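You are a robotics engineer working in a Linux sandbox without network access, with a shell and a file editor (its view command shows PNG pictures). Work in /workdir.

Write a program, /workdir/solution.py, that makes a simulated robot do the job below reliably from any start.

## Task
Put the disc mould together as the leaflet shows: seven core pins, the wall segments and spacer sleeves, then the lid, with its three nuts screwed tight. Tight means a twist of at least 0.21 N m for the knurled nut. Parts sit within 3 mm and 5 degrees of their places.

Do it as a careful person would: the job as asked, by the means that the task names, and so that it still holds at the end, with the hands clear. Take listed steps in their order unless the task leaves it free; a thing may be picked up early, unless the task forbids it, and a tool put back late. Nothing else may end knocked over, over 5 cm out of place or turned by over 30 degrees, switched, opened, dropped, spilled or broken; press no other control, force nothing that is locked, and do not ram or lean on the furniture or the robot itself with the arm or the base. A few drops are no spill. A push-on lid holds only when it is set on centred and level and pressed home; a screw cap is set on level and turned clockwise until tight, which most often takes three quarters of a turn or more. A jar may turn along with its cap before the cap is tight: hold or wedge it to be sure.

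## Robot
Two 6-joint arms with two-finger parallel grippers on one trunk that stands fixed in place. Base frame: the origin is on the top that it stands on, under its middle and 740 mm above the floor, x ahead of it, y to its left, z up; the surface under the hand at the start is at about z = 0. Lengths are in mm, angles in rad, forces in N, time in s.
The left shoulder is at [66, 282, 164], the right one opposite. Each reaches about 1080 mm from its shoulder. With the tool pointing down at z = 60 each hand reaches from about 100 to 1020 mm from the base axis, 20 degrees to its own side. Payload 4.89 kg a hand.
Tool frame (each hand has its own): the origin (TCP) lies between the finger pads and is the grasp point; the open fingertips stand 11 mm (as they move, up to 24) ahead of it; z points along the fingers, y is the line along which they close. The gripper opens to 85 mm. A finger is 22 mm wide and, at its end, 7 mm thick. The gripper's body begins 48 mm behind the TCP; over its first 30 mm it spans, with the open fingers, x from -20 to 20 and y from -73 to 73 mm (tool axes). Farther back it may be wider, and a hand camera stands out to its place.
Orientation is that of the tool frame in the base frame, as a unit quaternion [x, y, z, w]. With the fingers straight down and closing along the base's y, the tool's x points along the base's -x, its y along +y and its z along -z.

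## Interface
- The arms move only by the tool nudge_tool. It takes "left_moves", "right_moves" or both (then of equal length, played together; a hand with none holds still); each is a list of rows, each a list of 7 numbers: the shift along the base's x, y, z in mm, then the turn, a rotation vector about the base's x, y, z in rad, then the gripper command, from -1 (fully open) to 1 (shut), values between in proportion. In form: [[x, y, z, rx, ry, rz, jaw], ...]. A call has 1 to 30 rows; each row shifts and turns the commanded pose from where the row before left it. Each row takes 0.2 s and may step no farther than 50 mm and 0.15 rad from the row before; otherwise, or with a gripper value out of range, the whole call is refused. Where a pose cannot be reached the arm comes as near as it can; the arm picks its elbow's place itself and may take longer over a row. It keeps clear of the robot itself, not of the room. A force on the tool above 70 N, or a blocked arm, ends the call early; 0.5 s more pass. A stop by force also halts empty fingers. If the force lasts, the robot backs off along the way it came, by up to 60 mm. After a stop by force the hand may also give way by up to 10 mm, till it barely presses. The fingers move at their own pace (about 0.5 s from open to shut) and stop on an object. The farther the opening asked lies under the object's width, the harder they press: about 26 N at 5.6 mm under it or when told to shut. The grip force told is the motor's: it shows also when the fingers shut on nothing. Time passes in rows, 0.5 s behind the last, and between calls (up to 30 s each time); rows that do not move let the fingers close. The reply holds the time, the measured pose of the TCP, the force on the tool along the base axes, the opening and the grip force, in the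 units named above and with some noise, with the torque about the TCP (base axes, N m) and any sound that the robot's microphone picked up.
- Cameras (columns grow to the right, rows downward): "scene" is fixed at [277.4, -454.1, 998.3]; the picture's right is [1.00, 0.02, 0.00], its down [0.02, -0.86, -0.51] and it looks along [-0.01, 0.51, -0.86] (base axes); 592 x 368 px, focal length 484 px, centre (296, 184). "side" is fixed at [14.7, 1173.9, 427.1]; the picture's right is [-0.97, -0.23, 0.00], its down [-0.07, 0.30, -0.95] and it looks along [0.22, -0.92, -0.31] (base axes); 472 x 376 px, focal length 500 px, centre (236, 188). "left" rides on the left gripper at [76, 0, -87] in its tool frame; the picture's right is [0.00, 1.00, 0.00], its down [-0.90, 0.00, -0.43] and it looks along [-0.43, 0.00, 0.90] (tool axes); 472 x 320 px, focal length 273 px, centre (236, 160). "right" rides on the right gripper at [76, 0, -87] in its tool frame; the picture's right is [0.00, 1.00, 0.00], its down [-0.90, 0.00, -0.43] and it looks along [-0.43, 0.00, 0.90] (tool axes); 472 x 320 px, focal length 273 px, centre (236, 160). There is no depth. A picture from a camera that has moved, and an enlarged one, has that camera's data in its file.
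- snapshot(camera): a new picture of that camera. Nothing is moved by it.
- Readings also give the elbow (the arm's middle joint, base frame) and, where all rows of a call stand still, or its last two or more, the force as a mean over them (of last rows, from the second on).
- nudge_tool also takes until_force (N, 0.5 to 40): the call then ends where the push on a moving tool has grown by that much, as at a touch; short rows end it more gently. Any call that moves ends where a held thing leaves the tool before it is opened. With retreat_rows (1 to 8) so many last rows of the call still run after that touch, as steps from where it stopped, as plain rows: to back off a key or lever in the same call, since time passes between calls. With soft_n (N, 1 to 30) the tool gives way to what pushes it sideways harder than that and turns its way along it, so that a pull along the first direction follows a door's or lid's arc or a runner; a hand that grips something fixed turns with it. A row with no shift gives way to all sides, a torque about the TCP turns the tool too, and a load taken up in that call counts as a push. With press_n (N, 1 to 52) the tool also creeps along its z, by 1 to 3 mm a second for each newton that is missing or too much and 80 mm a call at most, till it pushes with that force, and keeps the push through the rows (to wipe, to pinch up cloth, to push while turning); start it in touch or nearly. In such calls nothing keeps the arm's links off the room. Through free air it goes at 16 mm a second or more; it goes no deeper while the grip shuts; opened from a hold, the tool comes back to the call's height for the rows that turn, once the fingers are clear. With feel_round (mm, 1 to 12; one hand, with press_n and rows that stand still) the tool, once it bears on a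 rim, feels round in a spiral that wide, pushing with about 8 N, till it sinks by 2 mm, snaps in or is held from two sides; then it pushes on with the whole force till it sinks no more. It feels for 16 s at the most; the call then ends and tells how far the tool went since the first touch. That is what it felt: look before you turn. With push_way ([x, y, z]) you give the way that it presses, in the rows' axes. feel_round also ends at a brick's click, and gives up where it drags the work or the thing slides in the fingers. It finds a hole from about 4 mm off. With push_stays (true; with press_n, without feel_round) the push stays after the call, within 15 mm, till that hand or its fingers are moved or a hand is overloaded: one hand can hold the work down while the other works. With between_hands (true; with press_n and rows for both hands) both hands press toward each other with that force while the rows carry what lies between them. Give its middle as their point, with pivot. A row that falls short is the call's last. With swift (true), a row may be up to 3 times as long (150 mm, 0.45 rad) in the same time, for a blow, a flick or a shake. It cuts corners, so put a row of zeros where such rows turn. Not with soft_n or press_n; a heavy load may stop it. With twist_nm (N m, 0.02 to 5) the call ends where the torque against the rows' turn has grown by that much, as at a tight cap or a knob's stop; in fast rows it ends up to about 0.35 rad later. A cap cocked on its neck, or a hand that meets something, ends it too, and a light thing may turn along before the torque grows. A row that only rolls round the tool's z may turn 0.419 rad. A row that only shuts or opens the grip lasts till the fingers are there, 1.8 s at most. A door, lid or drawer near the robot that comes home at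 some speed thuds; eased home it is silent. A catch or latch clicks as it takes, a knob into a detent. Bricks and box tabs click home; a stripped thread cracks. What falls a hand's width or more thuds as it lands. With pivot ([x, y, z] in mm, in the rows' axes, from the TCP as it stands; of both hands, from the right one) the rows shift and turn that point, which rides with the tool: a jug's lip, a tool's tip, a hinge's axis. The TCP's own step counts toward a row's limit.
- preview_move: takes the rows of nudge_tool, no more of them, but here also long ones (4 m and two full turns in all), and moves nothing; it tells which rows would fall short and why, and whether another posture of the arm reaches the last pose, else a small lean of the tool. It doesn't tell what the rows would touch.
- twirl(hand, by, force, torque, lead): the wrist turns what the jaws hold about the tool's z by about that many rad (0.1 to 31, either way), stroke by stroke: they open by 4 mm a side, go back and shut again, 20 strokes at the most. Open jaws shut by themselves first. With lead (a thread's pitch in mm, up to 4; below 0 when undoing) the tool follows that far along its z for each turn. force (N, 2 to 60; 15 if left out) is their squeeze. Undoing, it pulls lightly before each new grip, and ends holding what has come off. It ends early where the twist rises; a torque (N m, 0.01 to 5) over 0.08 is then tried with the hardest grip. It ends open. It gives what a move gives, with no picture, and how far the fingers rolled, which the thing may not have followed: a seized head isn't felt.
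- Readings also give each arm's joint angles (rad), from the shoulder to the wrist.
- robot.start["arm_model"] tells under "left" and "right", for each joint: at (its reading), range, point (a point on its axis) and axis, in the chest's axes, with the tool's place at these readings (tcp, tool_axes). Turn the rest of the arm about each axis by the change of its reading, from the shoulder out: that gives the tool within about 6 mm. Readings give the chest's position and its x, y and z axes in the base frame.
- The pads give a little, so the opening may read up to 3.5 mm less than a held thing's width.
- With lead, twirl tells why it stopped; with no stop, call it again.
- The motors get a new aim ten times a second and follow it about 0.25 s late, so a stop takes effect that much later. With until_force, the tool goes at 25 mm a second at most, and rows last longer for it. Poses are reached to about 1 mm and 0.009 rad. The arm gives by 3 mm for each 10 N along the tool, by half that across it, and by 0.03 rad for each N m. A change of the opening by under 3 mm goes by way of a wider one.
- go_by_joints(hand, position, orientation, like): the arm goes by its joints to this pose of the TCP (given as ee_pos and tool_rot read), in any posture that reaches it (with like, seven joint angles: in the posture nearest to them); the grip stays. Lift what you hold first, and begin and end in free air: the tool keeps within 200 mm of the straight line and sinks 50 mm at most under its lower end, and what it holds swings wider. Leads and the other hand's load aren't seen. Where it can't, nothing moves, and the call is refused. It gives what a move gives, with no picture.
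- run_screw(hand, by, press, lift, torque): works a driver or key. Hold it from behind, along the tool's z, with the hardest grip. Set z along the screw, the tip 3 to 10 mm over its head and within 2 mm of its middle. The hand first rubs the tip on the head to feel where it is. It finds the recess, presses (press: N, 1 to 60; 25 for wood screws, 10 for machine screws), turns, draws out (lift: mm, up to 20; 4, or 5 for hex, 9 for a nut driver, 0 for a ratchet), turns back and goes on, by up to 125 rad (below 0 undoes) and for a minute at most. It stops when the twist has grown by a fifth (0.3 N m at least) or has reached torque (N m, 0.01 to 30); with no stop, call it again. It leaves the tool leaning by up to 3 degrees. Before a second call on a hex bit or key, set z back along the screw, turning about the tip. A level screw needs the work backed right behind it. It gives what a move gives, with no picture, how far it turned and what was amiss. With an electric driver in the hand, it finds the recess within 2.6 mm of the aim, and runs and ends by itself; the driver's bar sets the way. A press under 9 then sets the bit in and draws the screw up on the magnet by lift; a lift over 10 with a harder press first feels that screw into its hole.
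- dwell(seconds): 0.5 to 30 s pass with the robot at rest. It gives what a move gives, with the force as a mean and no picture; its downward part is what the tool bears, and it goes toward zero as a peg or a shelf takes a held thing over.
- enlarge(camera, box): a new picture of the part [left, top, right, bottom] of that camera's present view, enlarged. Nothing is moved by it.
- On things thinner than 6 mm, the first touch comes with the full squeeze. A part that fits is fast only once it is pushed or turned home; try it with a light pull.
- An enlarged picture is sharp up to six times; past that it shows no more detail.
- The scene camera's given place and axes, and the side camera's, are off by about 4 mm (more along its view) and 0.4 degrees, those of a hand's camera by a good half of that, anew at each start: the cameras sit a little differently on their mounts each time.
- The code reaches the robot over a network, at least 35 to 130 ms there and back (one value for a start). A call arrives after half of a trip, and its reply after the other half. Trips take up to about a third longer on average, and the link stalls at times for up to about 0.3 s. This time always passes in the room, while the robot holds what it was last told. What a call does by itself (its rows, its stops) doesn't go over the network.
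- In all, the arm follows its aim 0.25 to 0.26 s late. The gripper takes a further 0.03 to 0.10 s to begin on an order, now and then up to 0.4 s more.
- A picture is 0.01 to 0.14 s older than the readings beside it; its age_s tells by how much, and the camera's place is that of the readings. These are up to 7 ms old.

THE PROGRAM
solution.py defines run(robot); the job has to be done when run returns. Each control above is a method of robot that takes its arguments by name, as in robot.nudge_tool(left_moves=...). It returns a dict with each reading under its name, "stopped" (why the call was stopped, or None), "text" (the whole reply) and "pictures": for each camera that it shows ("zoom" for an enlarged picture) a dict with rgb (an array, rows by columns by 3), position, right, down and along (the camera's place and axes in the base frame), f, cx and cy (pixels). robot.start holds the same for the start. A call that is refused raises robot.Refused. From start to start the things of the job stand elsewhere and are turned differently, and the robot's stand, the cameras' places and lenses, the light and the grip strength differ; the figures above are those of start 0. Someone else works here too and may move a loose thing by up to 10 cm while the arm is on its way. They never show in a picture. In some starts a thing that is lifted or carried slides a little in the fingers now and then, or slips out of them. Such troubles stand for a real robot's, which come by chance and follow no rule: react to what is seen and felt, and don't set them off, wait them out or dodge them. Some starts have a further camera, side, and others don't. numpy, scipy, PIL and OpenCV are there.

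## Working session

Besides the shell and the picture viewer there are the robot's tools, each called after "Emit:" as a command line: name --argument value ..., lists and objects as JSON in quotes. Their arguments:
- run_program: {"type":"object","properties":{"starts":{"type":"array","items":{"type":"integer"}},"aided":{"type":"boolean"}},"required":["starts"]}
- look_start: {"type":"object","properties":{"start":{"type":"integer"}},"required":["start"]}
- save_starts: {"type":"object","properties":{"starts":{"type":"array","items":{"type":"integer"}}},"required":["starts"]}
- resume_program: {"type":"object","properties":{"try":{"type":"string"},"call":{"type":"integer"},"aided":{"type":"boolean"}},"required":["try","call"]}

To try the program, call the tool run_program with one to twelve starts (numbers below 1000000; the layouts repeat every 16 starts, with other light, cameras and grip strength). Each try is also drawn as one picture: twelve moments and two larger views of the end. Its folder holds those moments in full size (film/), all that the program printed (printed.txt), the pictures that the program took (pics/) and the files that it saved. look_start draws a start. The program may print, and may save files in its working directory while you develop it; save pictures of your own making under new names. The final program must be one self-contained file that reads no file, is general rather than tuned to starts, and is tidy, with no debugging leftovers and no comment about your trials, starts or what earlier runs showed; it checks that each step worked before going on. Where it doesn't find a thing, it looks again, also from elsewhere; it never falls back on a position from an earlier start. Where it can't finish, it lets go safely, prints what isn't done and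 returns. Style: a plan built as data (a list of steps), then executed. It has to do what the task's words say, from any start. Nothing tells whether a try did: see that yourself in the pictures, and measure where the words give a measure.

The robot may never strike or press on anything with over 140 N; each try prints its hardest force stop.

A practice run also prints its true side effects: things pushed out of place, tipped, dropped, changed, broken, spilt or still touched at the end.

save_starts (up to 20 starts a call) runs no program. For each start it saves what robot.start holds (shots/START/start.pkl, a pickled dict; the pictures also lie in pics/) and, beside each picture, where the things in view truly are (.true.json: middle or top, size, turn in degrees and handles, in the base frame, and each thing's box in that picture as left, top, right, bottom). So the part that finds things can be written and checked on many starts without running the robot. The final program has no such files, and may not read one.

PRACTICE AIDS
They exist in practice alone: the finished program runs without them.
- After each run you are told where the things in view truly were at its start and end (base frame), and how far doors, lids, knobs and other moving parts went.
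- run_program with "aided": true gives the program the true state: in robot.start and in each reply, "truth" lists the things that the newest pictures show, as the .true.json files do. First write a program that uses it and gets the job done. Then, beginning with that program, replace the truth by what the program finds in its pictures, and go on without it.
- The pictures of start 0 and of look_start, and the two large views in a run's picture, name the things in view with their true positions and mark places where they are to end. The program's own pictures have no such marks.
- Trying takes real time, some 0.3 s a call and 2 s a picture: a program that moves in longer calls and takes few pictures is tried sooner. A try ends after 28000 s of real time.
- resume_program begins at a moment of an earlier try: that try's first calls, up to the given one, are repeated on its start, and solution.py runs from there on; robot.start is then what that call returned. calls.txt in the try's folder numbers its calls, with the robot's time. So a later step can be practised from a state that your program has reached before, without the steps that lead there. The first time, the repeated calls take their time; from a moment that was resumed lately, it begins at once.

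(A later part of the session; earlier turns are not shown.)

```bash
cd /workdir; cat src/00_head.py src/10_kin.py src/20_room.py src/25_view.py
```

```text
"""Assemble the disc mould: core pins, wall segments, spacer sleeves, lid, knurled nuts.

Lengths are in mm and angles in rad; a pose is a 4 x 4 matrix in the base frame.
A part's own frame has its origin in the middle of its foot and z along its axis;
for a wall segment the origin is the centre of its arc and x points to its middle.
"""
from contextlib import suppress
from dataclasses import dataclass, field, replace
from functools import cached_property, lru_cache
from itertools import islice

import cv2
import numpy as np
from scipy import fft
from scipy.optimize import least_squares
from scipy.spatial.transform import Rotation

DEG = np.pi / 180
UP = np.array([0.0, 0.0, 1.0])

# The mould's base, in a frame whose x points from its middle to a stud.
PLATE_R, PLATE_TOP = 130.0, 14.0
DISC_R, DISC_TOP = 74.2, 26.3
RING_R, RING_TOP = (91.0, 97.0), 22.0
HOLE_PITCH, HOLE_R, HOLE_FLOOR = 38.0, 7.4, 4.0
HOLE_ANGLES = np.arange(30, 390, 60) * DEG
STUD_PITCH, STUD_R, STUD_TOP = 113.0, 4.0, 74.0
STUD_ANGLES = np.array([0, 120, 240]) * DEG
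BOLT_PITCH, BOLT_TOP = 115.0, 19.0

# The parts.
PIN_R, PIN_LENGTH, PIN_FLAT_R, PIN_TAPER = 6.0, 54.0, 3.9, 4.0
WALL_R, WALL_HEIGHT, WALL_HALF_ARC = (76.0, 90.0), 36.0, 59.3 * DEG
SLEEVE_R, SLEEVE_HEIGHT, SLEEVE_BORE_R = 10.0, 36.0, 5.5
LID_R, LID_THICK, EAR_R, EAR_HOLE_R, LID_HOLE_R = 90.0, 6.0, 13.5, 5.5, 7.3
KNOB_R, KNOB_TOP = 18.5, 38.0
NUT_R, NUT_HEIGHT, NUT_BORE_R, NUT_LEAD = 15.3, 16.0, 4.4, 1.25
NUT_COLLAR_R, NUT_COLLAR_HEIGHT = 9.0, 6.0
GRIP_WIDTH = {"pin": 12.0, "segment": 15.0, "sleeve": 20.0, "lid": 37.3, "nut": 30.2}
LID_SEAT = PLATE_TOP + WALL_HEIGHT
NUT_SEAT = LID_SEAT + LID_THICK
NUT_ON_THREAD = 64.5

# The pin rack and the leaflet's stand.
RACK_HALF, RACK_TOP, RACK_PITCH, RACK_FLOOR = (135.0, 19.5), 20.0, 38.0, 5.0
RACK_TABS = (157.0, 11.0)
LEAFLET_HALF_WIDTH, LEAFLET_DEPTH, LEAFLET_TOP = 211.0, 193.0, 265.0


class Trouble(Exception):
    """Something did not go as planned; the step may be tried again."""


class NoWay(Trouble):
    """The arm cannot get there; nothing has moved."""


class Dropped(Trouble):
    """The held part has left the fingers."""


# ---------------------------------------------------------------- geometry

def pose(position=(0, 0, 0), rotation=np.eye(3)):
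    T = np.eye(4)
    T[:3, :3], T[:3, 3] = rotation, position
    return T


def turn(vector):
    return Rotation.from_rotvec(vector).as_matrix()


def flat_pose(x, y, z=0.0, yaw=0.0):
    return pose((x, y, z), turn(UP * yaw))


def shifted(T, offset):
    return pose(T[:3, 3] + offset, T[:3, :3])


def inverse(T):
    return pose(-T[:3, :3].T @ T[:3, 3], T[:3, :3].T)


def apply(T, points):
    return np.asarray(points, float) @ T[:3, :3].T + T[:3, 3]


def apply_to_spheres(T, spheres):
    return np.c_[apply(T, spheres[:, :3]), spheres[:, 3]]


def spheres_at(points, radius):
    return np.c_[points, np.full(len(points), radius)]


def between(A, B, share):
    return pose(A[:3, 3] + share * (B[:3, 3] - A[:3, 3]), turn(share * turn_between(A, B)) @ A[:3, :3])


def turn_between(A, B):
    """The rotation vector, in base axes, that takes pose A's axes to pose B's."""
    return Rotation.from_matrix(B[:3, :3] @ A[:3, :3].T).as_rotvec()


def yaw_of(T):
    return np.arctan2(T[1, 0], T[0, 0])


def tilt_of(T):
    return np.arccos(np.clip(T[2, 2], -1, 1))


def wrap(angle, period=2 * np.pi):
    return (angle + period / 2) % period - period / 2


def polar(radius, angle, z=0.0):
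    angle = np.asarray(angle, float)
    return np.stack(np.broadcast_arrays(radius * np.cos(angle), radius * np.sin(angle), z), -1)


def around(count):
    return np.arange(count) * 2 * np.pi / count


def length(vectors):
    return np.linalg.norm(vectors, axis=-1)


def unit(vectors):
    return vectors / np.maximum(length(vectors), 1e-9)[..., None]


def grid(xs, ys, zs):
    return np.stack(np.meshgrid(xs, ys, zs, indexing="ij"), -1).reshape(-1, 3)


def tool_down(yaw=0.0, lean=0.0):
    """Tool axes with the fingers down; a positive lean points them away from the camera."""
    return turn(UP * yaw) @ turn((0, -lean, 0)) @ np.diag([-1.0, 1.0, -1.0])


def from_outside(*gaps):
    """Signed distance to a solid, from the signed distances to its mutually square faces."""
    gaps = np.stack(np.broadcast_arrays(*gaps), -1)
    return length(np.maximum(gaps, 0)) + np.minimum(gaps.max(-1), 0)


def to_cylinder(p, radius, foot, top, centre=(0.0, 0.0)):
    across = np.hypot(p[..., 0] - centre[0], p[..., 1] - centre[1])
    return from_outside(across - radius, np.maximum(foot - p[..., 2], p[..., 2] - top))


def to_box(p, low, high):
    return from_outside(*(np.maximum(low[i] - p[..., i], p[..., i] - high[i]) for i in range(3)))


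def to_capsule(p, start, end, radius):
    axis = end - start
    share = np.clip((p - start) @ axis / max(axis @ axis, 1e-9), 0, 1)
    return length(p - start - share[..., None] * axis) - radius


# ---------------------------------------------------------------- the robot's shape

UPPER_ARM, FOREARM, WRIST_LINK, WRIST_TO_TCP = 425.0, 392.0, 100.0, 242.0
SHOULDER_OFFSET, ELBOW_OFFSET, WRIST_OFFSET = 138.0, 7.0, 134.0
FULL_OPENING = 85.0
BEARING_LIMIT, ROLL_LIMIT = 166 * DEG, 170 * DEG
CAMERA_MOUNT = pose((75.55, 0, -87.6), np.array([[0, -0.9022, -0.4313], [1, 0, 0], [0, -0.4313, 0.9022]]))
HAND_CAPSULES = [((0, 0, -170), (0, 0, -80), 50.0), ((0, -45, -45), (0, 45, -45), 35.0),
                 ((0, -42, 0), (0, 42, 0), 20.0), ((0, 0, -110), (81, 0, -98), 30.0)]
TRUNK = [(np.array([0.0, 0.0, 0.0]), np.array([0.0, 0.0, 30.0]), 48.0),
         (np.array([25.0, 0.0, 90.0]), np.array([-100.0, 0.0, 90.0]), 38.0),
         (np.array([-10.0, 0.0, 100.0]), np.array([-150.0, 0.0, 850.0]), 25.0)]


def finger_reach(opening):
    """How far the fingertips stand ahead of the TCP."""
    return 24 - 57 + np.sqrt(57 ** 2 - (opening / 2 - 6) ** 2)


@lru_cache(maxsize=None)
def hand_spheres(opening):
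    """Gripper and camera as spheres in the tool frame: rows of x, y, z, radius."""
    half, tip = opening / 2, finger_reach(opening)
    groups = []
    for side in (-1, 1):
        groups += [(grid([-9, 0, 9], side * (half + np.array([2, 5])), tip - np.array([2, 9, 16, 26, 36])), 2),
                   (grid([-7, 7], [side * (half + 9)], [tip - 22, tip - 30]), 5),
                   (grid([-7, 7], [side * (half + 14)], [tip - 40]), 7),
                   (grid([-9, 9], [side * (half + 20)], [tip - 54]), 11),
                   (grid([-8, 8], [side * (37 + half * 0.55)], [-68, -85]), 13)]
    groups += [(grid([0], [-18, 18], [-68]), 20),
               (grid([0], [0], [-105, -135, -165]), 44),
               (grid([-38], [-9, 9], [-95, -116]), 17),
               (grid([55], [0], [-112]), 18),
               (grid([81], [-9, 9], [-98]), 22)]
    return np.vstack([spheres_at(points, radius) for points, radius in groups])


class Kinematics:
    """Closed-form model of one arm in its elbow-up posture.

    A stance is (bearing of the arm's plane, radius of the wrist in it, height of the TCP,
    pitch, sideways lean, roll). Straight lines between stances keep within the joints' ranges.
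    """

    def __init__(self, foot, shoulder_height):
        self.foot = np.array([foot[0], foot[1], 0.0])
        self.hub = self.foot + UP * shoulder_height
        self.side = -np.sign(foot[1])

    def stance(self, T):
        axis = T[:3, 2]
        wrist = T[:3, 3] - WRIST_TO_TCP * axis - self.foot
        radius = np.sqrt(max(wrist[0] ** 2 + wrist[1] ** 2 - WRIST_OFFSET ** 2, 0.0))
        bearing = wrap(np.arctan2(wrist[1], wrist[0]) - np.arctan2(self.side * WRIST_OFFSET, radius))
        outward, sideways = polar(1, [bearing, bearing + np.pi / 2])
        pitch = np.arctan2(axis @ outward, -axis[2])
        lean = np.arcsin(np.clip(axis @ sideways, -1, 1))
        back = -np.cos(pitch) * outward - np.sin(pitch) * UP
        roll = np.arctan2(np.cross(axis, back) @ T[:3, 0], back @ T[:3, 0])
        return np.array([bearing, radius, T[2, 3], pitch, lean, roll])

    def tool(self, stance):
        bearing, radius, height, pitch, lean, roll = stance
        outward, sideways = polar(1, [bearing, bearing + np.pi / 2])
        back = -np.cos(pitch) * outward - np.sin(pitch) * UP
        axis = np.cos(lean) * (np.sin(pitch) * outward - np.cos(pitch) * UP) + np.sin(lean) * sideways
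        x = np.cos(roll) * back + np.sin(roll) * np.cross(axis, back)
        position = self.foot + radius * outward + self.side * WRIST_OFFSET * sideways + WRIST_TO_TCP * axis
        position[2] = height
        return pose(position, np.array([x, np.cross(axis, x), axis]).T)

    def links(self, T, strict=True):
        """Capsules from the foot to the flange; if strict, None where the joints cannot take the pose."""
        bearing, radius, _, pitch, _, roll = self.stance(T)
        outward, sideways = polar(1, [bearing, bearing + np.pi / 2])
        sideways = sideways * self.side
        wrist = T[:3, 3] - WRIST_TO_TCP * T[:3, 2]
        knuckle = wrist - WRIST_LINK * (np.cos(pitch) * outward + np.sin(pitch) * UP)
        out, rise = (knuckle - self.hub) @ outward, knuckle[2] - self.hub[2]
        span = np.hypot(out, rise)
        bend = (UPPER_ARM ** 2 + span ** 2 - FOREARM ** 2) / (2 * UPPER_ARM * span)
        slope = np.arctan2(rise, out) + np.arccos(np.clip(bend, -1, 1))
        if strict and not (abs(bearing) < BEARING_LIMIT and abs(roll) < ROLL_LIMIT and radius > 60
                           and 130 < span < UPPER_ARM + FOREARM - 8 and -15 * DEG < slope < 178 * DEG):
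            return None
        shoulder = self.hub + SHOULDER_OFFSET * sideways
        elbow = self.hub + UPPER_ARM * (np.cos(slope) * outward + np.sin(slope) * UP)
        forearm_end = knuckle - (WRIST_OFFSET - ELBOW_OFFSET) * sideways
        return [(self.foot, self.foot + 10 * UP, 76.0),
                (self.foot, self.hub + 15 * UP, 62.0),
                (self.hub, shoulder + 15 * sideways, 62.0),
                (shoulder, elbow + SHOULDER_OFFSET * sideways, 56.0),
                (elbow + (SHOULDER_OFFSET + 15) * sideways, elbow, 62.0),
                (elbow + ELBOW_OFFSET * sideways, forearm_end, 42.0),
                (forearm_end - 15 * sideways, knuckle, 44.0),
                (knuckle - 0.15 * (wrist - knuckle), wrist, 44.0),
                (wrist - 15 * T[:3, 2], wrist + 70 * T[:3, 2], 44.0)]


def capsule_spheres(capsules, count=5):
    return np.vstack([spheres_at(np.linspace(a, b, count), radius) for a, b, radius in capsules])


def to_capsules(p, capsules):
    return np.min([to_capsule(p, *capsule) for capsule in capsules], axis=0)


def own_clearance(links, held):
    """The least gap between the outer end of an arm (spheres `held`) and its own inner links."""
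    wrist = capsule_spheres(links[6:], 3)
    outer = np.vstack([held, wrist])
    return min((to_capsules(outer[:, :3], links[:4]) - outer[:, 3]).min(),
               (to_capsule(held[:, :3], *links[5]) - held[:, 3]).min())



# ---------------------------------------------------------------- the things on the bench

def to_pin(p):
    return to_cylinder(p, PIN_R, 0, PIN_LENGTH)


def to_sleeve(p):
    return to_cylinder(p, SLEEVE_R, 0, SLEEVE_HEIGHT)


def to_nut(p):
    return np.minimum(to_cylinder(p, NUT_R, NUT_COLLAR_HEIGHT, NUT_HEIGHT), to_cylinder(p, NUT_COLLAR_R, 0, NUT_HEIGHT))


def to_segment(p):
    radius, angle = np.hypot(p[..., 0], p[..., 1]), np.abs(np.arctan2(p[..., 1], p[..., 0]))
    return from_outside(np.maximum(WALL_R[0] - radius, radius - WALL_R[1]),
                        np.maximum(-p[..., 2], p[..., 2] - WALL_HEIGHT),
                        radius * np.sin(np.clip(angle - WALL_HALF_ARC, -np.pi / 2, np.pi / 2)))


def to_lid(p):
    ears = [to_cylinder(p, EAR_R, 0, LID_THICK, polar(radius, angle))
            for angle in STUD_ANGLES for radius in (STUD_PITCH - EAR_R, STUD_PITCH)]
    return np.min(ears + [to_cylinder(p, LID_R, 0, LID_THICK), to_cylinder(p, KNOB_R, 0, KNOB_TOP)], axis=0)


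def to_mould(p):
    studs = [to_cylinder(p, STUD_R, 0, STUD_TOP, polar(STUD_PITCH, angle)) for angle in STUD_ANGLES]
    bolts = [to_cylinder(p, 9, 0, BOLT_TOP, polar(BOLT_PITCH, angle + 60 * DEG)) for angle in STUD_ANGLES]
    steps = [to_cylinder(p, radius, 0, top)
             for radius, top in ((PLATE_R, PLATE_TOP), (RING_R[1], RING_TOP), (DISC_R, DISC_TOP))]
    return np.min(studs + bolts + steps, axis=0)


def to_rack(p):
    tabs = to_box(p, (-RACK_TABS[0], -RACK_TABS[1], 0), (*RACK_TABS, 8))
    return np.minimum(tabs, to_box(p, (-RACK_HALF[0], -RACK_HALF[1], 0), (*RACK_HALF, RACK_TOP)))


def to_leaflet(p):
    """The leaning board and all under it; the origin is the middle of its front edge, x points back."""
    slope = p @ unit(np.array([-LEAFLET_TOP, 0, LEAFLET_DEPTH])) - 6
    return np.maximum(slope, to_box(p, (-6, -LEAFLET_HALF_WIDTH, 0), (LEAFLET_DEPTH, LEAFLET_HALF_WIDTH, LEAFLET_TOP)))


def to_unseen(p):
    """Stands for whatever may be on the bench until it has been looked at."""
    return p[..., 2] - LEAFLET_TOP


# For each kind: the signed distance to it, and how far it extends from its origin.
SOLIDS = {"pin": (to_pin, 55), "sleeve": (to_sleeve, 38), "nut": (to_nut, 23), "segment": (to_segment, 97),
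          "lid": (to_lid, 128), "mould": (to_mould, 140), "rack": (to_rack, 160), "leaflet": (to_leaflet, 390),
          "unseen": (to_unseen, np.inf)}

# Spheres that stand for a part while it is carried.
BULK = {"pin": spheres_at(grid([0], [0], np.linspace(6, 48, 5)), PIN_R),
        "sleeve": spheres_at(grid([0], [0], [10, 18, 26]), SLEEVE_R),
        "nut": spheres_at(polar(8, around(6), 8), 8),
        "segment": spheres_at(np.vstack([polar(83, np.linspace(-55, 55, 13) * DEG, z) for z in (7, 29)]), 7),
        "lid": spheres_at(np.vstack([polar(radius, around(count), 4)
                                     for radius, count in ((40, 8), (86, 24), (105, 3), (122, 3))]), 4)}


@dataclass(eq=False)
class Thing:
    kind: str
    pose: np.ndarray
    placed: bool = False

    @property
    def grip_point(self):
        """A point inside the thing, near its middle."""
        return apply(self.pose, {"segment": (83, 0, 18), "pin": (0, 0, 27), "sleeve": (0, 0, 18)}.get(self.kind, (0, 0, 5)))

    def distance(self, points):
        return SOLIDS[self.kind][0](apply(inverse(self.pose), points))


@dataclass
class Room:
    wall: float
    things: list = field(default_factory=list)
    bench: np.ndarray = None

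    def without(self, *things):
        return Room(self.wall, [thing for thing in self.things if thing not in things], self.bench)

    def all(self, kind):
        return [thing for thing in self.things if thing.kind == kind]

    def loose(self, kind):
        return [thing for thing in self.all(kind) if not thing.placed]

    def to_things(self, points, horizon=120.0):
        gap = np.full(len(points), horizon)
        for thing in self.things:
            near = length(points - thing.pose[:3, 3]) < SOLIDS[thing.kind][1] + horizon
            if near.any():
                gap[near] = np.minimum(gap[near], thing.distance(points[near]))
        return gap

    def gaps(self, spheres):
        """The free space around each sphere: to the things, the bench and the wall behind it."""
        points = spheres[:, :3]
        return np.min([self.to_things(points), points[:, 2], self.wall - points[:, 0]], axis=0) - spheres[:, 3]


# ---------------------------------------------------------------- pictures

FAINT_EDGE = 0.05
BENCH_COLOUR = np.float32([88, 112, 86])
BALL = 1.06 * unit(np.delete(grid(*[(-1.0, 0.0, 1.0)] * 3), 13, axis=0))


def camera_pose(picture):
    axes = np.array([picture["right"], picture["down"], picture["along"]], float).T
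    return pose(picture["position"], Rotation.from_matrix(axes).as_matrix())


@dataclass(eq=False)
class View:
    """A picture, its camera's pose, and where the robot stood when it was taken."""
    picture: dict
    camera: np.ndarray
    tool: np.ndarray = None
    opening: float = FULL_OPENING
    robot: list = ()

    @property
    def size(self):
        return np.array(self.picture["rgb"].shape[1::-1])

    @cached_property
    def lens(self):
        f, cx, cy = (self.picture[key] for key in ("f", "cx", "cy"))
        return np.array([[f, 0, cx - 0.5], [0, f, cy - 0.5], [0, 0, 1]])

    def project(self, points, camera=None):
        """Column and row of points; those behind the camera land far outside the picture."""
        local = apply(inverse(self.camera if camera is None else camera), points)
        return self.lens[:2, 2] + self.lens[0, 0] * local[..., :2] / np.maximum(local[..., 2:], 1e-3)

    def on_level(self, pixels, height):
        """Where the rays through these pixels meet a level plane."""
        offset = (pixels - self.lens[:2, 2]) / self.lens[0, 0]
        rays = np.concatenate([offset, np.ones_like(offset[..., :1])], -1) @ self.camera[:3, :3].T
        return self.camera[:3, 3] + rays * (height - self.camera[2, 3]) / np.minimum(rays[..., 2:], -1e-6)

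    def box_around(self, points):
        """A box of the picture's own proportions that holds the points, for enlarging."""
        pixels = np.clip(self.project(points), 0, self.size)
        low, high = pixels.min(0), pixels.max(0)
        extent = np.round(self.size * np.clip(((high - low + 6) / self.size).max(), 1 / 6, 1))
        corner = np.round(np.clip((low + high - extent) / 2, 0, self.size - extent))
        return [int(value) for value in np.r_[corner, corner + extent]]

    def shows(self, points, margin=2):
        pixels = self.project(points)
        return ((pixels > margin) & (pixels < self.size - 1 - margin)).all(-1)

    def cover(self, mask, spheres):
        """Mark the convex hull of these spheres in a mask."""
        points = (spheres[:, None, :3] + spheres[:, None, 3:] * BALL).reshape(-1, 3)
        points = points[apply(inverse(self.camera), points)[:, 2] > 10]
        if len(points) > 2:
            cv2.fillConvexPoly(mask, cv2.convexHull(np.clip(self.project(points), -3e4, 3e4).astype(np.int32)), 1)

    @cached_property
    def robot_mask(self):
        """The pixels that the robot itself may fill."""
        mask = np.zeros(self.size[::-1], np.uint8)
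        hand = hand_spheres(round(self.opening))
        for side in (-1, 1):
            finger = hand[(side * hand[:, 1] > 0) & (hand[:, 2] > -60)]
            for piece in (finger[finger[:, 3] < 6], finger[finger[:, 3] > 2]):
                self.cover(mask, apply_to_spheres(self.tool, piece + (0, 0, 0, 1)))
        for start, end, radius in self.robot:
            self.cover(mask, spheres_at(np.linspace(start, end, 8), radius + 3))
        return mask

    def things_mask(self, things):
        """The pixels that these things may fill."""
        mask = np.zeros(self.size[::-1], np.uint8)
        for thing in things:
            points, spacing = filling(thing.kind)
            points = apply(thing.pose, points)
            points = points[self.shows(points, 0)]
            if len(points):
                spots = np.zeros_like(mask)
                spots[tuple(np.round(self.project(points)).astype(int).T[::-1])] = 1
                spread = int(spacing * self.picture["f"] / length(points - self.camera[:3, 3]).min()) + 1
                mask |= cv2.dilate(spots, cv2.getStructuringElement(cv2.MORPH_ELLIPSE, (2 * spread + 1,) * 2))
        return mask

    @cached_property
    def gradients(self):
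        """The colour gradient at each pixel, as a tensor (xx, xy, yy)."""
        shade = cv2.GaussianBlur(np.log(np.float32(self.picture["rgb"]) + 25), (0, 0), 0.9)
        dy, dx = np.gradient(shade, axis=(0, 1))
        return np.dstack([(dx * dx).sum(-1), (dx * dy).sum(-1), (dy * dy).sum(-1)])

    @cached_property
    def colours(self):
        """For each colour class, how well each pixel fits it, from 0 to 1."""
        rgb = np.float32(self.picture["rgb"])
        tint = greenness(rgb)
        gain = BENCH_COLOUR / np.maximum(np.median(rgb[tint >= min(0.6 * np.percentile(tint, 95), tint.max())], axis=0), 1)
        rgb *= gain + (gain[1] - gain) * ramp(rgb.min(-1, keepdims=True), 200, 250)
        red, green, blue = np.moveaxis(rgb, -1, 0)
        total, light = rgb.sum(-1) + 30, rgb.max(-1)
        bench = ramp(greenness(rgb), 0.012, 0.04)
        warm = ramp((red - blue) / total, 0.05, 0.1) * ramp((red - green) / total, -0.04, -0.015)
        crimson = ramp((red - 1.5 * green) / total, 0.0, 0.08)
        nearby = np.float32(cv2.medianBlur(np.uint8(np.minimum(light, 255)), 45))
        classes = {"bench": bench * (1 - warm), "warm": warm * (1 - crimson), "red": crimson,
                   "pale": (1 - bench) * (1 - warm) * ramp(light, 75, 110),
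                   "dark": ramp(light / (nearby + 1), 0.8, 0.55)}
        return {**classes, **{"not " + name: 1 - fit for name, fit in classes.items()}}


def ramp(value, zero, one):
    return np.clip((value - zero) / (one - zero), 0, 1)


@lru_cache(maxsize=None)
def filling(kind):
    """Points that fill the skin of a solid, and their spacing."""
    solid, extent = SOLIDS[kind]
    spacing = max(3.0, extent / 40)
    marks = np.arange(-extent, extent, spacing)
    points = grid(marks, marks, marks[marks >= 0])
    return points[np.abs(solid(points)) < 0.6 * spacing], spacing


def greenness(rgb):
    red, green, blue = np.moveaxis(cv2.GaussianBlur(np.float32(rgb), (0, 0), 0.6), -1, 0)
    return (green - np.maximum(red, blue)) / (red + green + blue + 30)


def find_wall(picture):
    """The wall stands where the green bench top ends."""
    view = View(picture, camera_pose(picture))
    green = greenness(picture["rgb"])
    mask = cv2.erode((green > 0.4 * np.percentile(green, 90)).astype(np.uint8), np.ones((3, 3)))
    _, labels, stats, _ = cv2.connectedComponentsWithStats(mask)
    bench = labels == 1 + stats[1:, cv2.CC_STAT_AREA].argmax()
    return np.percentile(view.on_level(np.argwhere(bench)[:, ::-1], 0)[:, 0], 99.7)
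```

```bash
cd /workdir; cat src/30_arm.py src/40_find.py
```

```text
# ---------------------------------------------------------------- moving an arm

ROW_SHIFT, ROW_TURN, ROWS_A_CALL = 46.0, 0.138, 30
TRAVEL_GAP = 25.0
BODY_GAP = 7.0                                  # more than the fingers need
OWN_GAP, OTHER_GAP, TRUNK_GAP = 18.0, 22.0, 4.0  # nearer than this the robot refuses to go


def row_size(A, B):
    return max(length(B[:3, 3] - A[:3, 3]) / ROW_SHIFT, length(turn_between(A, B)) / ROW_TURN)


def eased(leg, pace=1.0):
    """Poses for the rows along leg(share), as runs that each start and end gently."""
    shares = np.linspace(0, 1, 25)
    poses = [leg(share) for share in shares]
    covered = np.cumsum([0] + [row_size(A, B) + 1e-9 for A, B in zip(poses, poses[1:])])
    marks = np.linspace(0, covered[-1], int(covered[-1] / (23 * pace)) + 2)
    runs = []
    for start, end in zip(marks, marks[1:]):
        steps = np.zeros(0)
        while steps.sum() < end - start:
            rank = np.arange(len(steps) + 1)
            steps = np.minimum(0.15 + 0.25 * np.minimum(rank, rank[::-1]), pace)
        reached = start + np.cumsum(steps) * (end - start) / steps.sum()
        runs.append([leg(share) for share in np.interp(reached, covered, shares)])
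    return runs


class Arm:
    """One arm with its gripper. `aim` mirrors the robot's commanded pose, `pose` is the measured one."""

    def __init__(self, robot, name, room):
        self.robot, self.name, self.room = robot, name, room
        self.kinematics = Kinematics(robot.start["arm_model"][name]["point"][0], robot.start["chest position"][2])
        self.other = None
        self.held, self.in_hand = None, None
        self.opening = FULL_OPENING
        self.camera_fix = np.eye(4)
        self.reading_error = np.eye(4)
        self.read(robot.start)
        self.aim = self.pose

    def read(self, reply):
        self.pose = pose(reply[f"{self.name}_ee_pos"], Rotation.from_quat(reply[f"{self.name}_tool_rot"]).as_matrix())
        self.force = np.array(reply[f"{self.name}_contact_force"])
        self.width = reply[f"{self.name}_width"]

    # ---- what is in the way

    def outline(self, T=None):
        """The whole arm as capsules."""
        T = self.aim if T is None else T
        hand = [(apply(T, a), apply(T, b), radius) for a, b, radius in HAND_CAPSULES]
        return self.kinematics.links(T, strict=False) + hand

    def robot_gap(self, T, hand, other_at=None):
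        """The free space between this arm and the rest of the robot, beyond what the robot insists on."""
        links = self.kinematics.links(T)
        if links is None:
            return -np.inf
        moving = np.vstack([hand, capsule_spheres(links[2:])])
        return min(own_clearance(links, hand) - OWN_GAP,
                   (to_capsules(moving[:, :3], TRUNK) - moving[:, 3]).min() - TRUNK_GAP,
                   (to_capsules(moving[:, :3], self.other.outline(other_at)) - moving[:, 3]).min() - OTHER_GAP)

    def room_gap(self, T, opening, room):
        """The free space between the hand and wrist and the room."""
        links = self.kinematics.links(T)
        if links is None:
            return -np.inf
        spheres = np.vstack([apply_to_spheres(T, hand_spheres(opening)), capsule_spheres(links[5:])])
        return (room.gaps(spheres) - BODY_GAP * (spheres[:, 3] > 12)).min()

    def travel_gap(self, T):
        opening = round(self.width)
        load = apply_to_spheres(T @ self.in_hand, BULK[self.held.kind]) if self.held else np.zeros((0, 4))
        hand = np.vstack([apply_to_spheres(T, hand_spheres(opening)), load])
        return min(self.robot_gap(T, hand), self.room_gap(T, opening, self.room), self.room.gaps(load).min(initial=np.inf))

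    # ---- finding a way

    def leg(self, a, b):
        return lambda share: self.kinematics.tool(a + share * (b - a))

    def detours(self, start, goal):
        """Lists of stances to pass through, the plain ones first."""
        def moved(stance, radius=np.inf, height=-np.inf):
            return np.r_[stance[0], min(stance[1], radius), max(stance[2], height), stance[3:]]

        yield []
        for radius in (np.inf, 560, 450):
            for height in (110, 135, 160, 200, 260, 330, 400):
                yield [moved(start, height=height), moved(goal, height=height)]
                yield [moved(start, radius, height), moved(goal, radius, height)]
        dice = np.random.default_rng(0)
        for _ in range(150):
            ends = [end + dice.normal(size=6) * (0.15, 70, 0, 0.15, 0.15, 0.3) for end in (start, goal)]
            yield [moved(end, dice.uniform(450, 900), dice.uniform(100, 420)) for end in ends]

    def find_way(self, goal):
        """Legs from the aim to the goal that keep clear; near their ends they may be as close as the ends are."""
        ends = [(T, self.travel_gap(T) - 2) for T in (self.aim, goal)]
        first, last = self.kinematics.stance(self.aim), self.kinematics.stance(goal)

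        def clear(T):
            return self.travel_gap(T) >= min([TRAVEL_GAP] + [gap + 5 * row_size(T, end) for end, gap in ends])

        refusals = 0
        for stances in self.detours(first, last) if np.isfinite(ends[1][1]) else ():
            stances = [first, *stances, last]
            legs = [self.leg(a, b) for a, b in zip(stances, stances[1:]) if np.abs(a - b).max() > 1e-6]
            poses = [leg(share) for leg in legs for share in np.linspace(0, 1, int(2.5 * row_size(leg(0), leg(1))) + 3)]
            if all(clear(T) for offset in (4, 0, 2, 6, 1, 3, 5, 7) for T in poses[offset::8]):
                if not poses or self.reaches(poses[::-(len(poses) // 25 + 1)][::-1]):
                    return legs
                refusals += 1
                if refusals > 3:
                    break
        raise NoWay(f"no clear way for the {self.name} arm")

    def rows(self, poses):
        jaw = 1 - 2 * self.opening / FULL_OPENING
        return {f"{self.name}_moves": [[*map(float, np.r_[B[:3, 3] - A[:3, 3], turn_between(A, B)]), jaw]
                                       for A, B in zip([self.aim, *poses], poses)]}

    def reaches(self, poses):
        """Ask the robot whether it can go through these poses."""
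        return "fall short" not in self.robot.preview_move(**self.rows(poses))["text"]

    # ---- moving

    def send(self, poses, **options):
        """Run one call through these poses; True if a touch that was asked for ended it."""
        start = self.aim
        reply = self.robot.nudge_tool(**self.rows(poses), **options)
        self.read(reply)
        self.aim = poses[-1]
        stopped = reply["stopped"] or ""
        touched = "as much as was asked" in stopped
        if touched:
            way = poses[-1][:3, 3] - start[:3, 3]
            self.aim = between(start, poses[-1], (self.pose[:3, 3] - start[:3, 3]) @ way / (way @ way))
        elif stopped:
            self.aim = self.pose
        if self.held and ("left the tool" in stopped or self.width < GRIP_WIDTH[self.held.kind] - 6):
            raise Dropped(f"a {self.held.kind} slipped out of the {self.name} hand")
        if stopped and not touched and "left the tool" not in stopped:
            raise Trouble(f"the {self.name} arm was stopped: {stopped}")
        return touched

    def follow(self, legs, pace=1.0):
        poses = []
        for run in (run for leg in legs for run in eased(leg, pace)):
            if len(poses) + len(run) > ROWS_A_CALL:
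                self.send(poses)
                poses = []
            poses = poses + run
        if poses:
            self.send(poses)
        if length(self.pose[:3, 3] - self.aim[:3, 3]) > 8 or length(turn_between(self.pose, self.aim)) > 0.06:
            raise Trouble(f"the {self.name} arm fell short")

    def travel(self, goal):
        self.follow(self.find_way(goal))

    def slide(self, goal, pace=0.5):
        """Go in a straight line."""
        start = self.aim
        self.follow([lambda share: between(start, goal, share)], pace)

    def corrected(self, T):
        """The aim that should bring the tool to a nearby pose T, given how far it is off its aim now."""
        return self.aim @ inverse(self.pose) @ self.reading_error @ T

    def creep(self, goal, force, step=5.0):
        """Go slowly in a straight line; True if a touch ended it."""
        count = int(np.clip(np.ceil(length(goal[:3, 3] - self.aim[:3, 3]) / step), 1, ROWS_A_CALL))
        return self.send([between(self.aim, goal, (i + 1) / count) for i in range(count)], until_force=force)

    def set_opening(self, opening):
        if opening != self.opening:
            self.opening = opening
            self.send([self.aim])

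    # ---- looking

    def view(self, points=None):
        """A picture from the hand's camera, enlarged on the given points if there are any."""
        camera = self.robot.start["pictures"][self.name]
        if points is None:
            picture = self.robot.snapshot(camera=self.name)["pictures"][self.name]
        else:
            whole = View(camera, self.pose @ CAMERA_MOUNT @ self.camera_fix)
            picture = self.robot.enlarge(camera=self.name, box=whole.box_around(points))["pictures"]["zoom"]
        tool = camera_pose(picture) @ inverse(CAMERA_MOUNT)
        self.reading_error = self.pose @ inverse(tool)
        return View(picture, camera_pose(picture) @ self.camera_fix, tool, self.width,
                    self.outline()[:-len(HAND_CAPSULES)] + self.other.outline() + TRUNK)

    def viewpoint(self, target, distance, roll, lean=0.0, off_axis=25 * DEG):
        """A pose from which the camera sees a point, `off_axis` from the fingers' direction."""
        bearing = self.kinematics.stance(pose(target, tool_down()))[0]
        axes = tool_down(bearing - roll, lean)
        ahead = CAMERA_MOUNT[:3, 3] + distance * np.array([-np.sin(off_axis), 0, np.cos(off_axis)])
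        return pose(target - axes @ ahead, axes)


# ---------------------------------------------------------------- finding things on the bench

CELL = 3.0
MAP_XS, MAP_YS = np.arange(-120, 840, CELL), np.arange(-960, 960, CELL)
INSIDE = (-np.inf, 0)


def to_bolts(p):
    return np.min([to_cylinder(p, 6, 0, BOLT_TOP, polar(BOLT_PITCH, a + 60 * DEG)) for a in STUD_ANGLES], axis=0)


def to_leaflet_foot(p):
    return to_box(p, (0, -LEAFLET_HALF_WIDTH, 0), (25, LEAFLET_HALF_WIDTH, 9))


def to_leaflet_front(p):
    return np.maximum(to_leaflet_foot(p) - 20, p[..., 0] - 15) * (to_leaflet_foot(p) > 2)


@dataclass(eq=False)
class Look:
    """How a thing looks from above. Each layer names a colour, a height, a solid, and the
    range of distances from that solid's section at that height where the colour is expected."""
    kind: str
    layers: list
    yaws: tuple = (0.0,)
    rest: np.ndarray = field(default_factory=pose)


def degrees(stop, step):
    return np.arange(0, stop, step) * DEG


LOOKS = [
    Look("leaflet", [("pale", 3, to_leaflet_foot, INSIDE), ("bench", 1, to_leaflet_front, INSIDE)],
         degrees(91, 2) - 45 * DEG),
    Look("mould", [("pale", DISC_TOP, to_mould, INSIDE), ("not bench", PLATE_TOP, to_mould, INSIDE),
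                   ("bench", PLATE_TOP, to_mould, (3, 15)), ("pale", BOLT_TOP, to_bolts, INSIDE)], degrees(120, 3)),
    Look("rack", [("warm", RACK_TOP, to_rack, INSIDE), ("not warm", RACK_TOP, to_rack, (2, 10)),
                  ("bench", RACK_TOP, to_rack, (10, 25))], degrees(180, 2)),
    Look("lid", [("red", KNOB_TOP, to_lid, INSIDE), ("pale", LID_THICK, to_lid, INSIDE),
                 ("bench", LID_THICK, to_lid, (2, 12))], degrees(120, 3)),
    Look("segment", [("pale", WALL_HEIGHT, to_segment, INSIDE), ("not pale", WALL_HEIGHT, to_segment, (3, 12))],
         degrees(360, 3)),
    Look("nut", [("warm", NUT_HEIGHT, to_nut, INSIDE), ("not bench", NUT_HEIGHT, to_nut, INSIDE),
                 ("bench", NUT_HEIGHT, to_nut, (5, 13))]),
    Look("sleeve", [("not bench", 34, to_sleeve, INSIDE), ("dark", 26, to_sleeve, INSIDE), ("dark", 8, to_sleeve, INSIDE),
                    ("not dark", 19, to_sleeve, (7, 15)), ("bench", 19, to_sleeve, (8, 25))]),
]


@lru_cache(maxsize=None)
def kernels(look):
    """The cells of each layer of a look, at yaw 0."""
    reach = int(min(SOLIDS[look.kind][1], 230) / CELL) + 8
    marks = np.arange(-reach, reach + 1) * CELL
    result = []
    for _, height, solid, (near, far) in look.layers:
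        distance = solid(apply(inverse(look.rest), grid(marks, marks, [height - 0.5])))
        result.append(np.float32((near < distance) & (distance < far)).reshape(len(marks), -1))
    return result


class Maps:
    """What a set of views shows on level planes over the bench, leaving out the robot and known things."""

    def __init__(self, views, known=()):
        self.views = views
        self.free = [np.float32(1 - (view.robot_mask | view.things_mask(known))) for view in views]
        self.layers = {}

    def flatten(self, view, image, height):
        cell_to_base = np.array([[0, CELL, MAP_XS[0]], [CELL, 0, MAP_YS[0]], [0, 0, height], [0, 0, 1]])
        to_camera = inverse(view.camera)[:3] @ cell_to_base
        flat = cv2.warpPerspective(image, view.lens @ to_camera, (len(MAP_YS), len(MAP_XS)),
                                   flags=cv2.INTER_LINEAR | cv2.WARP_INVERSE_MAP)
        depth = to_camera[2, 0] * np.arange(len(MAP_YS)) + to_camera[2, 1] * np.arange(len(MAP_XS))[:, None]
        return flat * (depth + to_camera[2, 2] > 0)

    def layer(self, colour, height):
        if (colour, height) not in self.layers:
            pairs = list(zip(self.views, self.free))
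            total = sum(self.flatten(view, np.float32(view.colours[colour]) * free, height) for view, free in pairs)
            count = sum(self.flatten(view, free, height) for view, free in pairs)
            unseen = 0.5 if colour in ("bench", "not pale", "not warm", "not dark") else 0.1
            self.layers[colour, height] = (total + 0.05 * unseen) / (count + 0.05)
        return self.layers[colour, height]

    def bench(self):
        """The lowest and highest x and y of the bench top."""
        green = cv2.morphologyEx(np.uint8(self.layer("bench", 0) > 0.6), cv2.MORPH_OPEN, np.ones((7, 7)))
        return np.percentile(np.argwhere(green), [0.1, 99.9], axis=0) * CELL + (MAP_XS[0], MAP_YS[0])

    def scores(self, look):
        """For each cell, the best fit of a look there (0 to 1) and its yaw."""
        shape = (len(MAP_XS), len(MAP_YS))
        spectra = [fft.rfft2(np.float32(self.layer(colour, height))) for colour, height, *_ in look.layers]
        best, best_yaw = np.zeros((2, *shape))
        for yaw in look.yaws:
            score = 1.0
            for spectrum, kernel in zip(spectra, kernels(look)):
                reach = len(kernel) // 2
                kernel = cv2.warpAffine(kernel, cv2.getRotationMatrix2D((reach, reach), yaw / DEG, 1), kernel.shape)
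                fit = fft.irfft2(spectrum * np.conj(fft.rfft2(kernel / kernel.sum(), shape)), shape)
                score = score * np.roll(fit, (reach, reach), (0, 1))
            best_yaw[score > best] = yaw
            best = np.maximum(best, score)
        return best ** (1 / len(look.layers)), best_yaw

    def find(self, kind, count, bench):
        """The best separate matches of a kind on the bench, as (score, thing)."""
        found = []
        for look in (look for look in LOOKS if look.kind == kind):
            score, yaw = self.scores(look)
            for i, j in np.argwhere((score == cv2.dilate(score, np.ones((7, 7)))) & (score > 0.3)):
                thing = Thing(kind, flat_pose(MAP_XS[i], MAP_YS[j], 0, yaw[i, j]) @ look.rest)
                if np.min((thing.grip_point[:2] - bench[0], bench[1] - thing.grip_point[:2])) > 22:
                    found.append((score[i, j], thing))
        kept = []
        for score, thing in sorted(found, key=lambda match: -match[0]):
            if len(kept) < count and all(other.distance(thing.grip_point) > 8 for _, other in kept):
                kept.append((score, thing))
        return kept
```

```bash
cd /workdir; cat src/50_fit.py src/60_grasp.py
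```

```text
# ---------------------------------------------------------------- measuring things by their edges

def rim(radius, z, faces, centre=(0, 0, 0), half_arc=np.pi):
    """Edge samples on a circle; `faces` are the (outward, upward) normals of the two faces that meet there.
    Each sample has four rows: its place, the edge's direction and the two normals."""
    count = int(np.clip(radius * half_arc / 1.2, 24, 100 * half_arc / np.pi + 20))
    angles = ((np.arange(count) + 0.5) / count * 2 - 1) * half_arc
    normals = [polar(outward, angles, upward) for outward, upward in faces]
    return np.stack([polar(radius, angles, z) + centre, polar(1, angles + np.pi / 2), *normals], 1)


def straight(start, end, normal, count=12):
    points = np.linspace(start, end, count + 2)[1:-1]
    rows = (points, unit(points[1] - points[0]), normal, normal)
    return np.stack(np.broadcast_arrays(*rows), 1)


TOP, FOOT, MOUTH = ((0, 1), (1, 0)), ((0, -1), (1, 0)), ((0, 1), (0, 1))
LOWER_END = ((0, -1), (0, -1))
HOLES = [np.zeros(3), *polar(HOLE_PITCH, HOLE_ANGLES)]
STUDS = list(polar(STUD_PITCH, STUD_ANGLES))
EDGES = {kind: np.concatenate(edges) for kind, edges in {
    "pin": [rim(PIN_FLAT_R, PIN_LENGTH, MOUTH), rim(PIN_FLAT_R, 0, LOWER_END), rim(PIN_R, PIN_TAPER, ((1, 0), (1, 0)))],
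    "sleeve": [rim(SLEEVE_R, SLEEVE_HEIGHT, TOP), rim(SLEEVE_R, 0, FOOT), rim(SLEEVE_BORE_R, SLEEVE_HEIGHT, MOUTH)],
    "nut": [rim(NUT_R - 0.3, NUT_HEIGHT, TOP), rim(NUT_BORE_R, NUT_HEIGHT, MOUTH),
            rim(NUT_R - 0.3, NUT_COLLAR_HEIGHT, FOOT)],
    "segment": [*(rim(radius, WALL_HEIGHT, MOUTH, half_arc=WALL_HALF_ARC) for radius in WALL_R),
                *(straight(*polar(np.array(WALL_R), side * WALL_HALF_ARC, WALL_HEIGHT), UP) for side in (-1, 1))],
    "lid": [rim(LID_R, LID_THICK, MOUTH), *(rim(LID_HOLE_R, LID_THICK, MOUTH, hole) for hole in HOLES[1:]),
            *(rim(EAR_HOLE_R, LID_THICK, MOUTH, stud) for stud in STUDS)],
    "mould": [rim(DISC_R, DISC_TOP, MOUTH), *(rim(HOLE_R, DISC_TOP, MOUTH, hole) for hole in HOLES)],
}.items()}
FLANKS = {"pin": (PIN_R, PIN_TAPER, PIN_LENGTH - PIN_TAPER), "sleeve": (SLEEVE_R, 0, SLEEVE_HEIGHT)}


def visible_edges(view, kind, T, room):
    """The places and directions, in a thing's own frame, of the edge samples that a view can show."""
    eye = apply(inverse(T), view.camera[:3, 3])
    edges = EDGES[kind]
    if kind in FLANKS:
        radius, foot, top = FLANKS[kind]
        aside = np.arccos(min(radius / np.hypot(*eye[:2]), 1))
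        for angle in np.arctan2(eye[1], eye[0]) + np.array([-aside, aside]):
            edges = np.concatenate([edges, straight(polar(radius, angle, foot), polar(radius, angle, top), unit(eye))])
    sight = unit(eye - edges[:, 0])
    facing = np.einsum("ijk,ik->ij", edges[:, 2:], sight).max(1) > 0.05
    on_rays = (edges[:, None, 0] + np.arange(5, 75, 3)[:, None] * sight[:, None]).reshape(-1, 3)
    blocked = np.minimum(SOLIDS[kind][0](on_rays) + 1, room.to_things(apply(T, on_rays), horizon=5))
    points = apply(T, edges[:, 0])
    shown = facing & (blocked.reshape(len(edges), -1).min(1) > 0.3) & view.shows(points, 4)
    columns, rows = np.round(view.project(points[shown])).astype(int).T
    shown[shown] = view.robot_mask[rows, columns] == 0
    return edges[shown, 0], edges[shown, 1]


def sample(image, pixels):
    return cv2.remap(image, np.float32(pixels), None, cv2.INTER_LINEAR)


def across(tensor, normals):
    """The part of a gradient tensor (xx, xy, yy) that lies along the given directions."""
    x, y = normals[..., 0], normals[..., 1]
    return tensor[..., 0] * x * x + 2 * tensor[..., 1] * x * y + tensor[..., 2] * y * y


class EdgeFit:
    """Fits a thing's edges to pictures. relative(view, change) gives the thing's pose in the camera's
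    frame for a list of changes; `spread` is how large each change is expected to be."""

    def __init__(self, kind, views, room, relative, spread):
        self.kind, self.views, self.room, self.relative = kind, views, room, relative
        self.spread = np.array(spread, float)
        self.change = np.zeros(len(spread))
        self.support = 0.0

    def samples(self, view):
        """Visible edge samples with their pixels, their normals in the picture and their pixels per mm."""
        T = view.camera @ self.relative(view, self.change)
        points, directions = visible_edges(view, self.kind, T, self.room)
        pixels = view.project(apply(T, points))
        along = unit(view.project(apply(T, points + 0.1 * directions)) - pixels)
        return points, pixels, along[:, ::-1] * (1, -1), view.lens[0, 0] / length(apply(T, points) - view.camera[:3, 3])

    def search(self, ranges):
        """Try every combination of the given values of the changes on the first view."""
        view = self.views[0]
        points, _, normals, scale = self.samples(view)
        if len(points) < 10:
            return self
        changes = np.stack(np.meshgrid(*ranges), -1).reshape(-1, len(ranges))
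        base = apply(self.relative(view, self.change), points)
        slopes = [(apply(self.relative(view, self.change + step), points) - base) * 1e3 for step in np.eye(len(ranges)) / 1e3]
        local = np.float32(base) + np.tensordot(np.float32(changes), np.float32(slopes), 1)
        tensor = view.gradients / (view.gradients[..., :1] + view.gradients[..., 2:] + FAINT_EDGE ** 2)
        tensor = cv2.GaussianBlur(tensor, (0, 0), 0.4 * scale.mean())
        seen = sample(tensor, view.lens[:2, 2] + view.lens[0, 0] * local[..., :2] / local[..., 2:])
        score = (across(seen, normals) - 0.7 * across(seen, normals[:, ::-1] * (1, -1))).mean(1)
        unlikely = ((changes / np.maximum(self.spread, 1e-6)) ** 2).sum(1)
        self.change = self.change + changes[np.argmax(score * (1 - 0.02 * np.minimum(unlikely, 12)))]
        return self

    def match(self, view, reach):
        """For each sample, the likeliest edge within `reach` mm of it, and how clear that edge is."""
        points, pixels, normals, scale = self.samples(view)
        if len(points) == 0:
            return points, pixels, normals, scale, scale
        shares = np.linspace(-1, 1, 41)
        offsets = np.maximum(reach * scale, 1.5)[:, None] * shares
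        seen = sample(view.gradients, pixels[:, None] + offsets[..., None] * normals[:, None])
        strength = np.sqrt(np.maximum(across(seen, normals[:, None]), 0))
        clear = strength ** 2 / (seen[..., 0] + seen[..., 2] + FAINT_EDGE ** 2)
        peaks = (strength > np.roll(strength, 1, 1)) & (strength >= np.roll(strength, -1, 1)) & (np.abs(shares) < 1)
        best = np.arange(len(points)), np.argmax(peaks * clear * strength ** 0.3 * (1 - 0.6 * shares ** 2), 1)
        return points, pixels + offsets[best][:, None] * normals, normals, scale, (peaks * clear)[best]

    def refine(self, reaches=(1.5, 1.0, 0.6, 0.6)):
        for reach in reaches:
            matches = [self.match(view, reach) for view in self.views]

            def misses(change):
                return np.concatenate([
                    ((view.project(points, inverse(self.relative(view, change))) - found) * normals).sum(1) / scale
                    for view, (points, found, normals, scale, _) in zip(self.views, matches)])

            clear = np.concatenate([match[-1] for match in matches])
            if len(clear) < 10:
                return self

            def residuals(scaled):
                miss = misses(scaled * self.spread) / (0.3 * reach)
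                return np.r_[np.sign(miss) * np.sqrt(clear * np.log1p(miss ** 2)), scaled]

            self.change = least_squares(residuals, self.change / np.maximum(self.spread, 1e-6), max_nfev=15).x * self.spread
            self.support = float(np.mean(clear * (np.abs(misses(self.change)) < 0.5)))
        return self


def changed(change):
    """The pose for a shift and a rotation vector."""
    return pose(change[:3], turn(change[3:6]))


def fit_pose(view, kind, T, room, frame, spread, ranges):
    """A thing's pose as a view shows it, and the share of its edges that bear it out.
    The pose may differ from T by the given shifts and turns, taken in `frame`."""
    def moved(change):
        return frame @ changed(change) @ inverse(frame) @ T

    fit = EdgeFit(kind, [view], room, lambda _, change: inverse(view.camera) @ moved(change), spread)
    fit.search(ranges).refine()
    return moved(fit.change), fit.support


def span(extent, step):
    return np.arange(-round(extent / step), round(extent / step) + 1) * step


def fit_resting(view, thing, room, slack=12.0):
    """Measure a thing that rests near where it was last seen."""
    turns = thing.kind in ("segment", "lid", "mould") or tilt_of(thing.pose) > 1
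    spread = (slack / 2, slack / 2, 0, 0, 0, 3 * DEG * turns)
    ranges = (span(slack, 1), span(slack, 1), 0, 0, 0, span(5 * DEG * turns, DEG))
    return fit_pose(view, thing.kind, thing.pose, room.without(thing), pose(thing.grip_point), spread, ranges)


def fit_camera(views, mould, room):
    """From several views of the bare disc: the error in the camera's mount, the mould's pose, the support."""
    others = room.without(mould)
    singles = [fit_pose(view, "mould", mould.pose, others, mould.pose, (8, 8, 5, 0.01, 0.01, 3 * DEG),
                        (span(16, 1.5), span(16, 1.5), span(8, 4), 0, 0, span(4.5 * DEG, 1.5 * DEG))) for view in views]
    views, poses = zip(*[(view, T) for view, (T, support) in zip(views, singles) if support > 0.45] or [(views[0], mould.pose)])

    def relative(view, change):
        return inverse(view.camera @ changed(change)) @ mould.pose @ flat_pose(change[6], change[7], 0, change[8])

    fit = EdgeFit("mould", views, others, relative, (4, 4, 4, 0.007, 0.007, 0.007, 10, 10, 0.1))
    points = EDGES["mould"][::10, 0]

    def residuals(scaled):
        gaps = [view.project(points, inverse(relative(view, scaled * fit.spread))) - view.project(apply(T, points))
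                for view, T in zip(views, poses)]
        return np.r_[np.ravel(gaps), scaled]

    fit.change = least_squares(residuals, fit.change, loss="soft_l1").x * fit.spread
    fit.refine()
    change = fit.change
    return changed(change), mould.pose @ flat_pose(change[6], change[7], 0, change[8]), fit.support * (len(views) >= 3)


# ---------------------------------------------------------------- choosing grasps

PAD_HALF = 11.0
STANDOFF = 80.0      # the hand looks at a part from this far back
LIFT = 25.0          # a part is lifted straight up by this much before it is carried off
LEAST_GAP = 1.0
ENOUGH_GAP = 8.0
RELEASE_SLACK = 4.5
FINGER_LEVEL = {"pin": 33.0, "segment": 18.0, "sleeve": 18.0, "lid": 17.0, "nut": 4.0}
LEANS = np.array([0, -15, 15, -30, 30, -45, 45, -60]) * DEG
PARKS = [(155 * DEG, 400), (155 * DEG, 620), (105 * DEG, 400), (50 * DEG, 400)]


@dataclass
class Grasp:
    arm: Arm
    park: tuple
    in_hand: np.ndarray
    opening: float
    cost: float

    def tool(self, part_pose):
        return part_pose @ inverse(self.in_hand)


def backed_off(T, distance):
    return shifted(T, -distance * T[:3, 2])


def park_pose(arm, park):
    bearing, radius = park
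    return arm.kinematics.tool([-arm.kinematics.side * bearing, radius, 380, 0, 0, 0])


def ease_cost(gap):
    """Nothing for a roomy fit, more for a tight one, endless for none."""
    return np.inf if gap < 0 else 3 * max(0.0, 1 - gap / ENOUGH_GAP) ** 2


def holds(part):
    """Ways to take a part: (its pose, a point to pinch, the tool's yaw, the fingertips' level, a cost)."""
    T, yaw = part.pose, yaw_of(part.pose)
    level = T[2, 3] + FINGER_LEVEL[part.kind]
    if part.kind == "segment":
        return [(T, apply(T, polar(83, angle)), yaw + angle + way, level, 3 * abs(angle))
                for angle in np.array([-14, 14, -19, 19, -26, 26]) * DEG for way in (-np.pi / 2, np.pi / 2)]
    return [(T, T[:3, 3], way, level, 0.0) for way in around(24)]


def tool_for(kind, point, yaw, lean, level):
    """The tool's pose with its pads over a point and their lowest corner at a level."""
    axes = tool_down(yaw, lean)
    pad = np.r_[point[:2], level + PAD_HALF * (np.cos(lean) + abs(np.sin(lean)))]
    return pose(pad - (finger_reach(GRIP_WIDTH[kind]) - PAD_HALF) * axes[:, 2], axes)


def pose_cost(arm, park, room, T, opening, rise):
    """How awkward it is to work at T: to come and go along the fingers, and to rise from there."""
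    cost, other_at = 0.0, park_pose(arm.other, park)
    for pose_there in (T, backed_off(T, 25), backed_off(T, STANDOFF), shifted(T, UP * rise)):
        hand = apply_to_spheres(pose_there, hand_spheres(opening))
        gap = min(arm.room_gap(pose_there, opening, room) - LEAST_GAP, arm.robot_gap(pose_there, hand, other_at) / 3)
        cost = max(cost, ease_cost(gap))
        if cost == np.inf:
            break
    return cost + 0.1 * abs(arm.kinematics.stance(T)[5])


def hover_height(goal):
    """How far over its goal a part is brought before it is lowered."""
    return STUD_TOP + 14 - goal[2, 3]


def release_opening(kind):
    return round(GRIP_WIDTH[kind] + 2 * RELEASE_SLACK)


def variants(kind, goal):
    """The poses of a part that all fill the same place."""
    return [goal @ flat_pose(0, 0, 0, yaw) for yaw in around({"segment": 1, "lid": 3}.get(kind, 24))]


def best_goal(arm, park, room, kind, in_hand, goals):
    """The handiest of the goals for a part that lies so in the hand, as (cost, goal)."""
    options = [(np.inf, None)]
    for goal in goals:
        T = goal @ inverse(in_hand)
        if T[2, 2] < -0.3:
            options.append((pose_cost(arm, park, room, T, release_opening(kind), hover_height(goal)), goal))
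    return min(options, key=lambda option: option[0])


def plan_grasps(arms, active, room, part, goals):
    """Grasps of a part, the handiest first. With goals, only those that can also set it down at one."""
    others, round_part = room.without(part), part.kind in ("pin", "sleeve", "nut")
    for park in PARKS:
        found = []
        for lean in LEANS:
            lean_cost = (4 if lean < 0 else 6) * abs(lean)
            if sum(grasp.cost < lean_cost for grasp in found) >= 4:
                break
            for arm in arms:
                setting = None
                for T, point, yaw, level, cost in holds(part):
                    tool = tool_for(part.kind, point, yaw, lean, level)
                    openings = [round(GRIP_WIDTH[part.kind] + 2 * slack) for slack in (9, RELEASE_SLACK)]
                    taking, opening = min((pose_cost(arm, park, room, tool, opening, LIFT) + 0.3 * rank, opening)
                                          for rank, opening in enumerate(openings))
                    if taking == np.inf:
                        continue
                    if not round_part or tilt_of(T) > 1 or setting is None:
                        setting = best_goal(arm, park, others, part.kind, inverse(tool) @ T, goals) if goals else (0.0, None)
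                    cost += taking + setting[0] + lean_cost + 0.8 * (arm is not active)
                    if cost < np.inf:
                        found.append(Grasp(arm, park, inverse(tool) @ T, opening, cost))
        yield from sorted(found, key=lambda grasp: grasp.cost)
```

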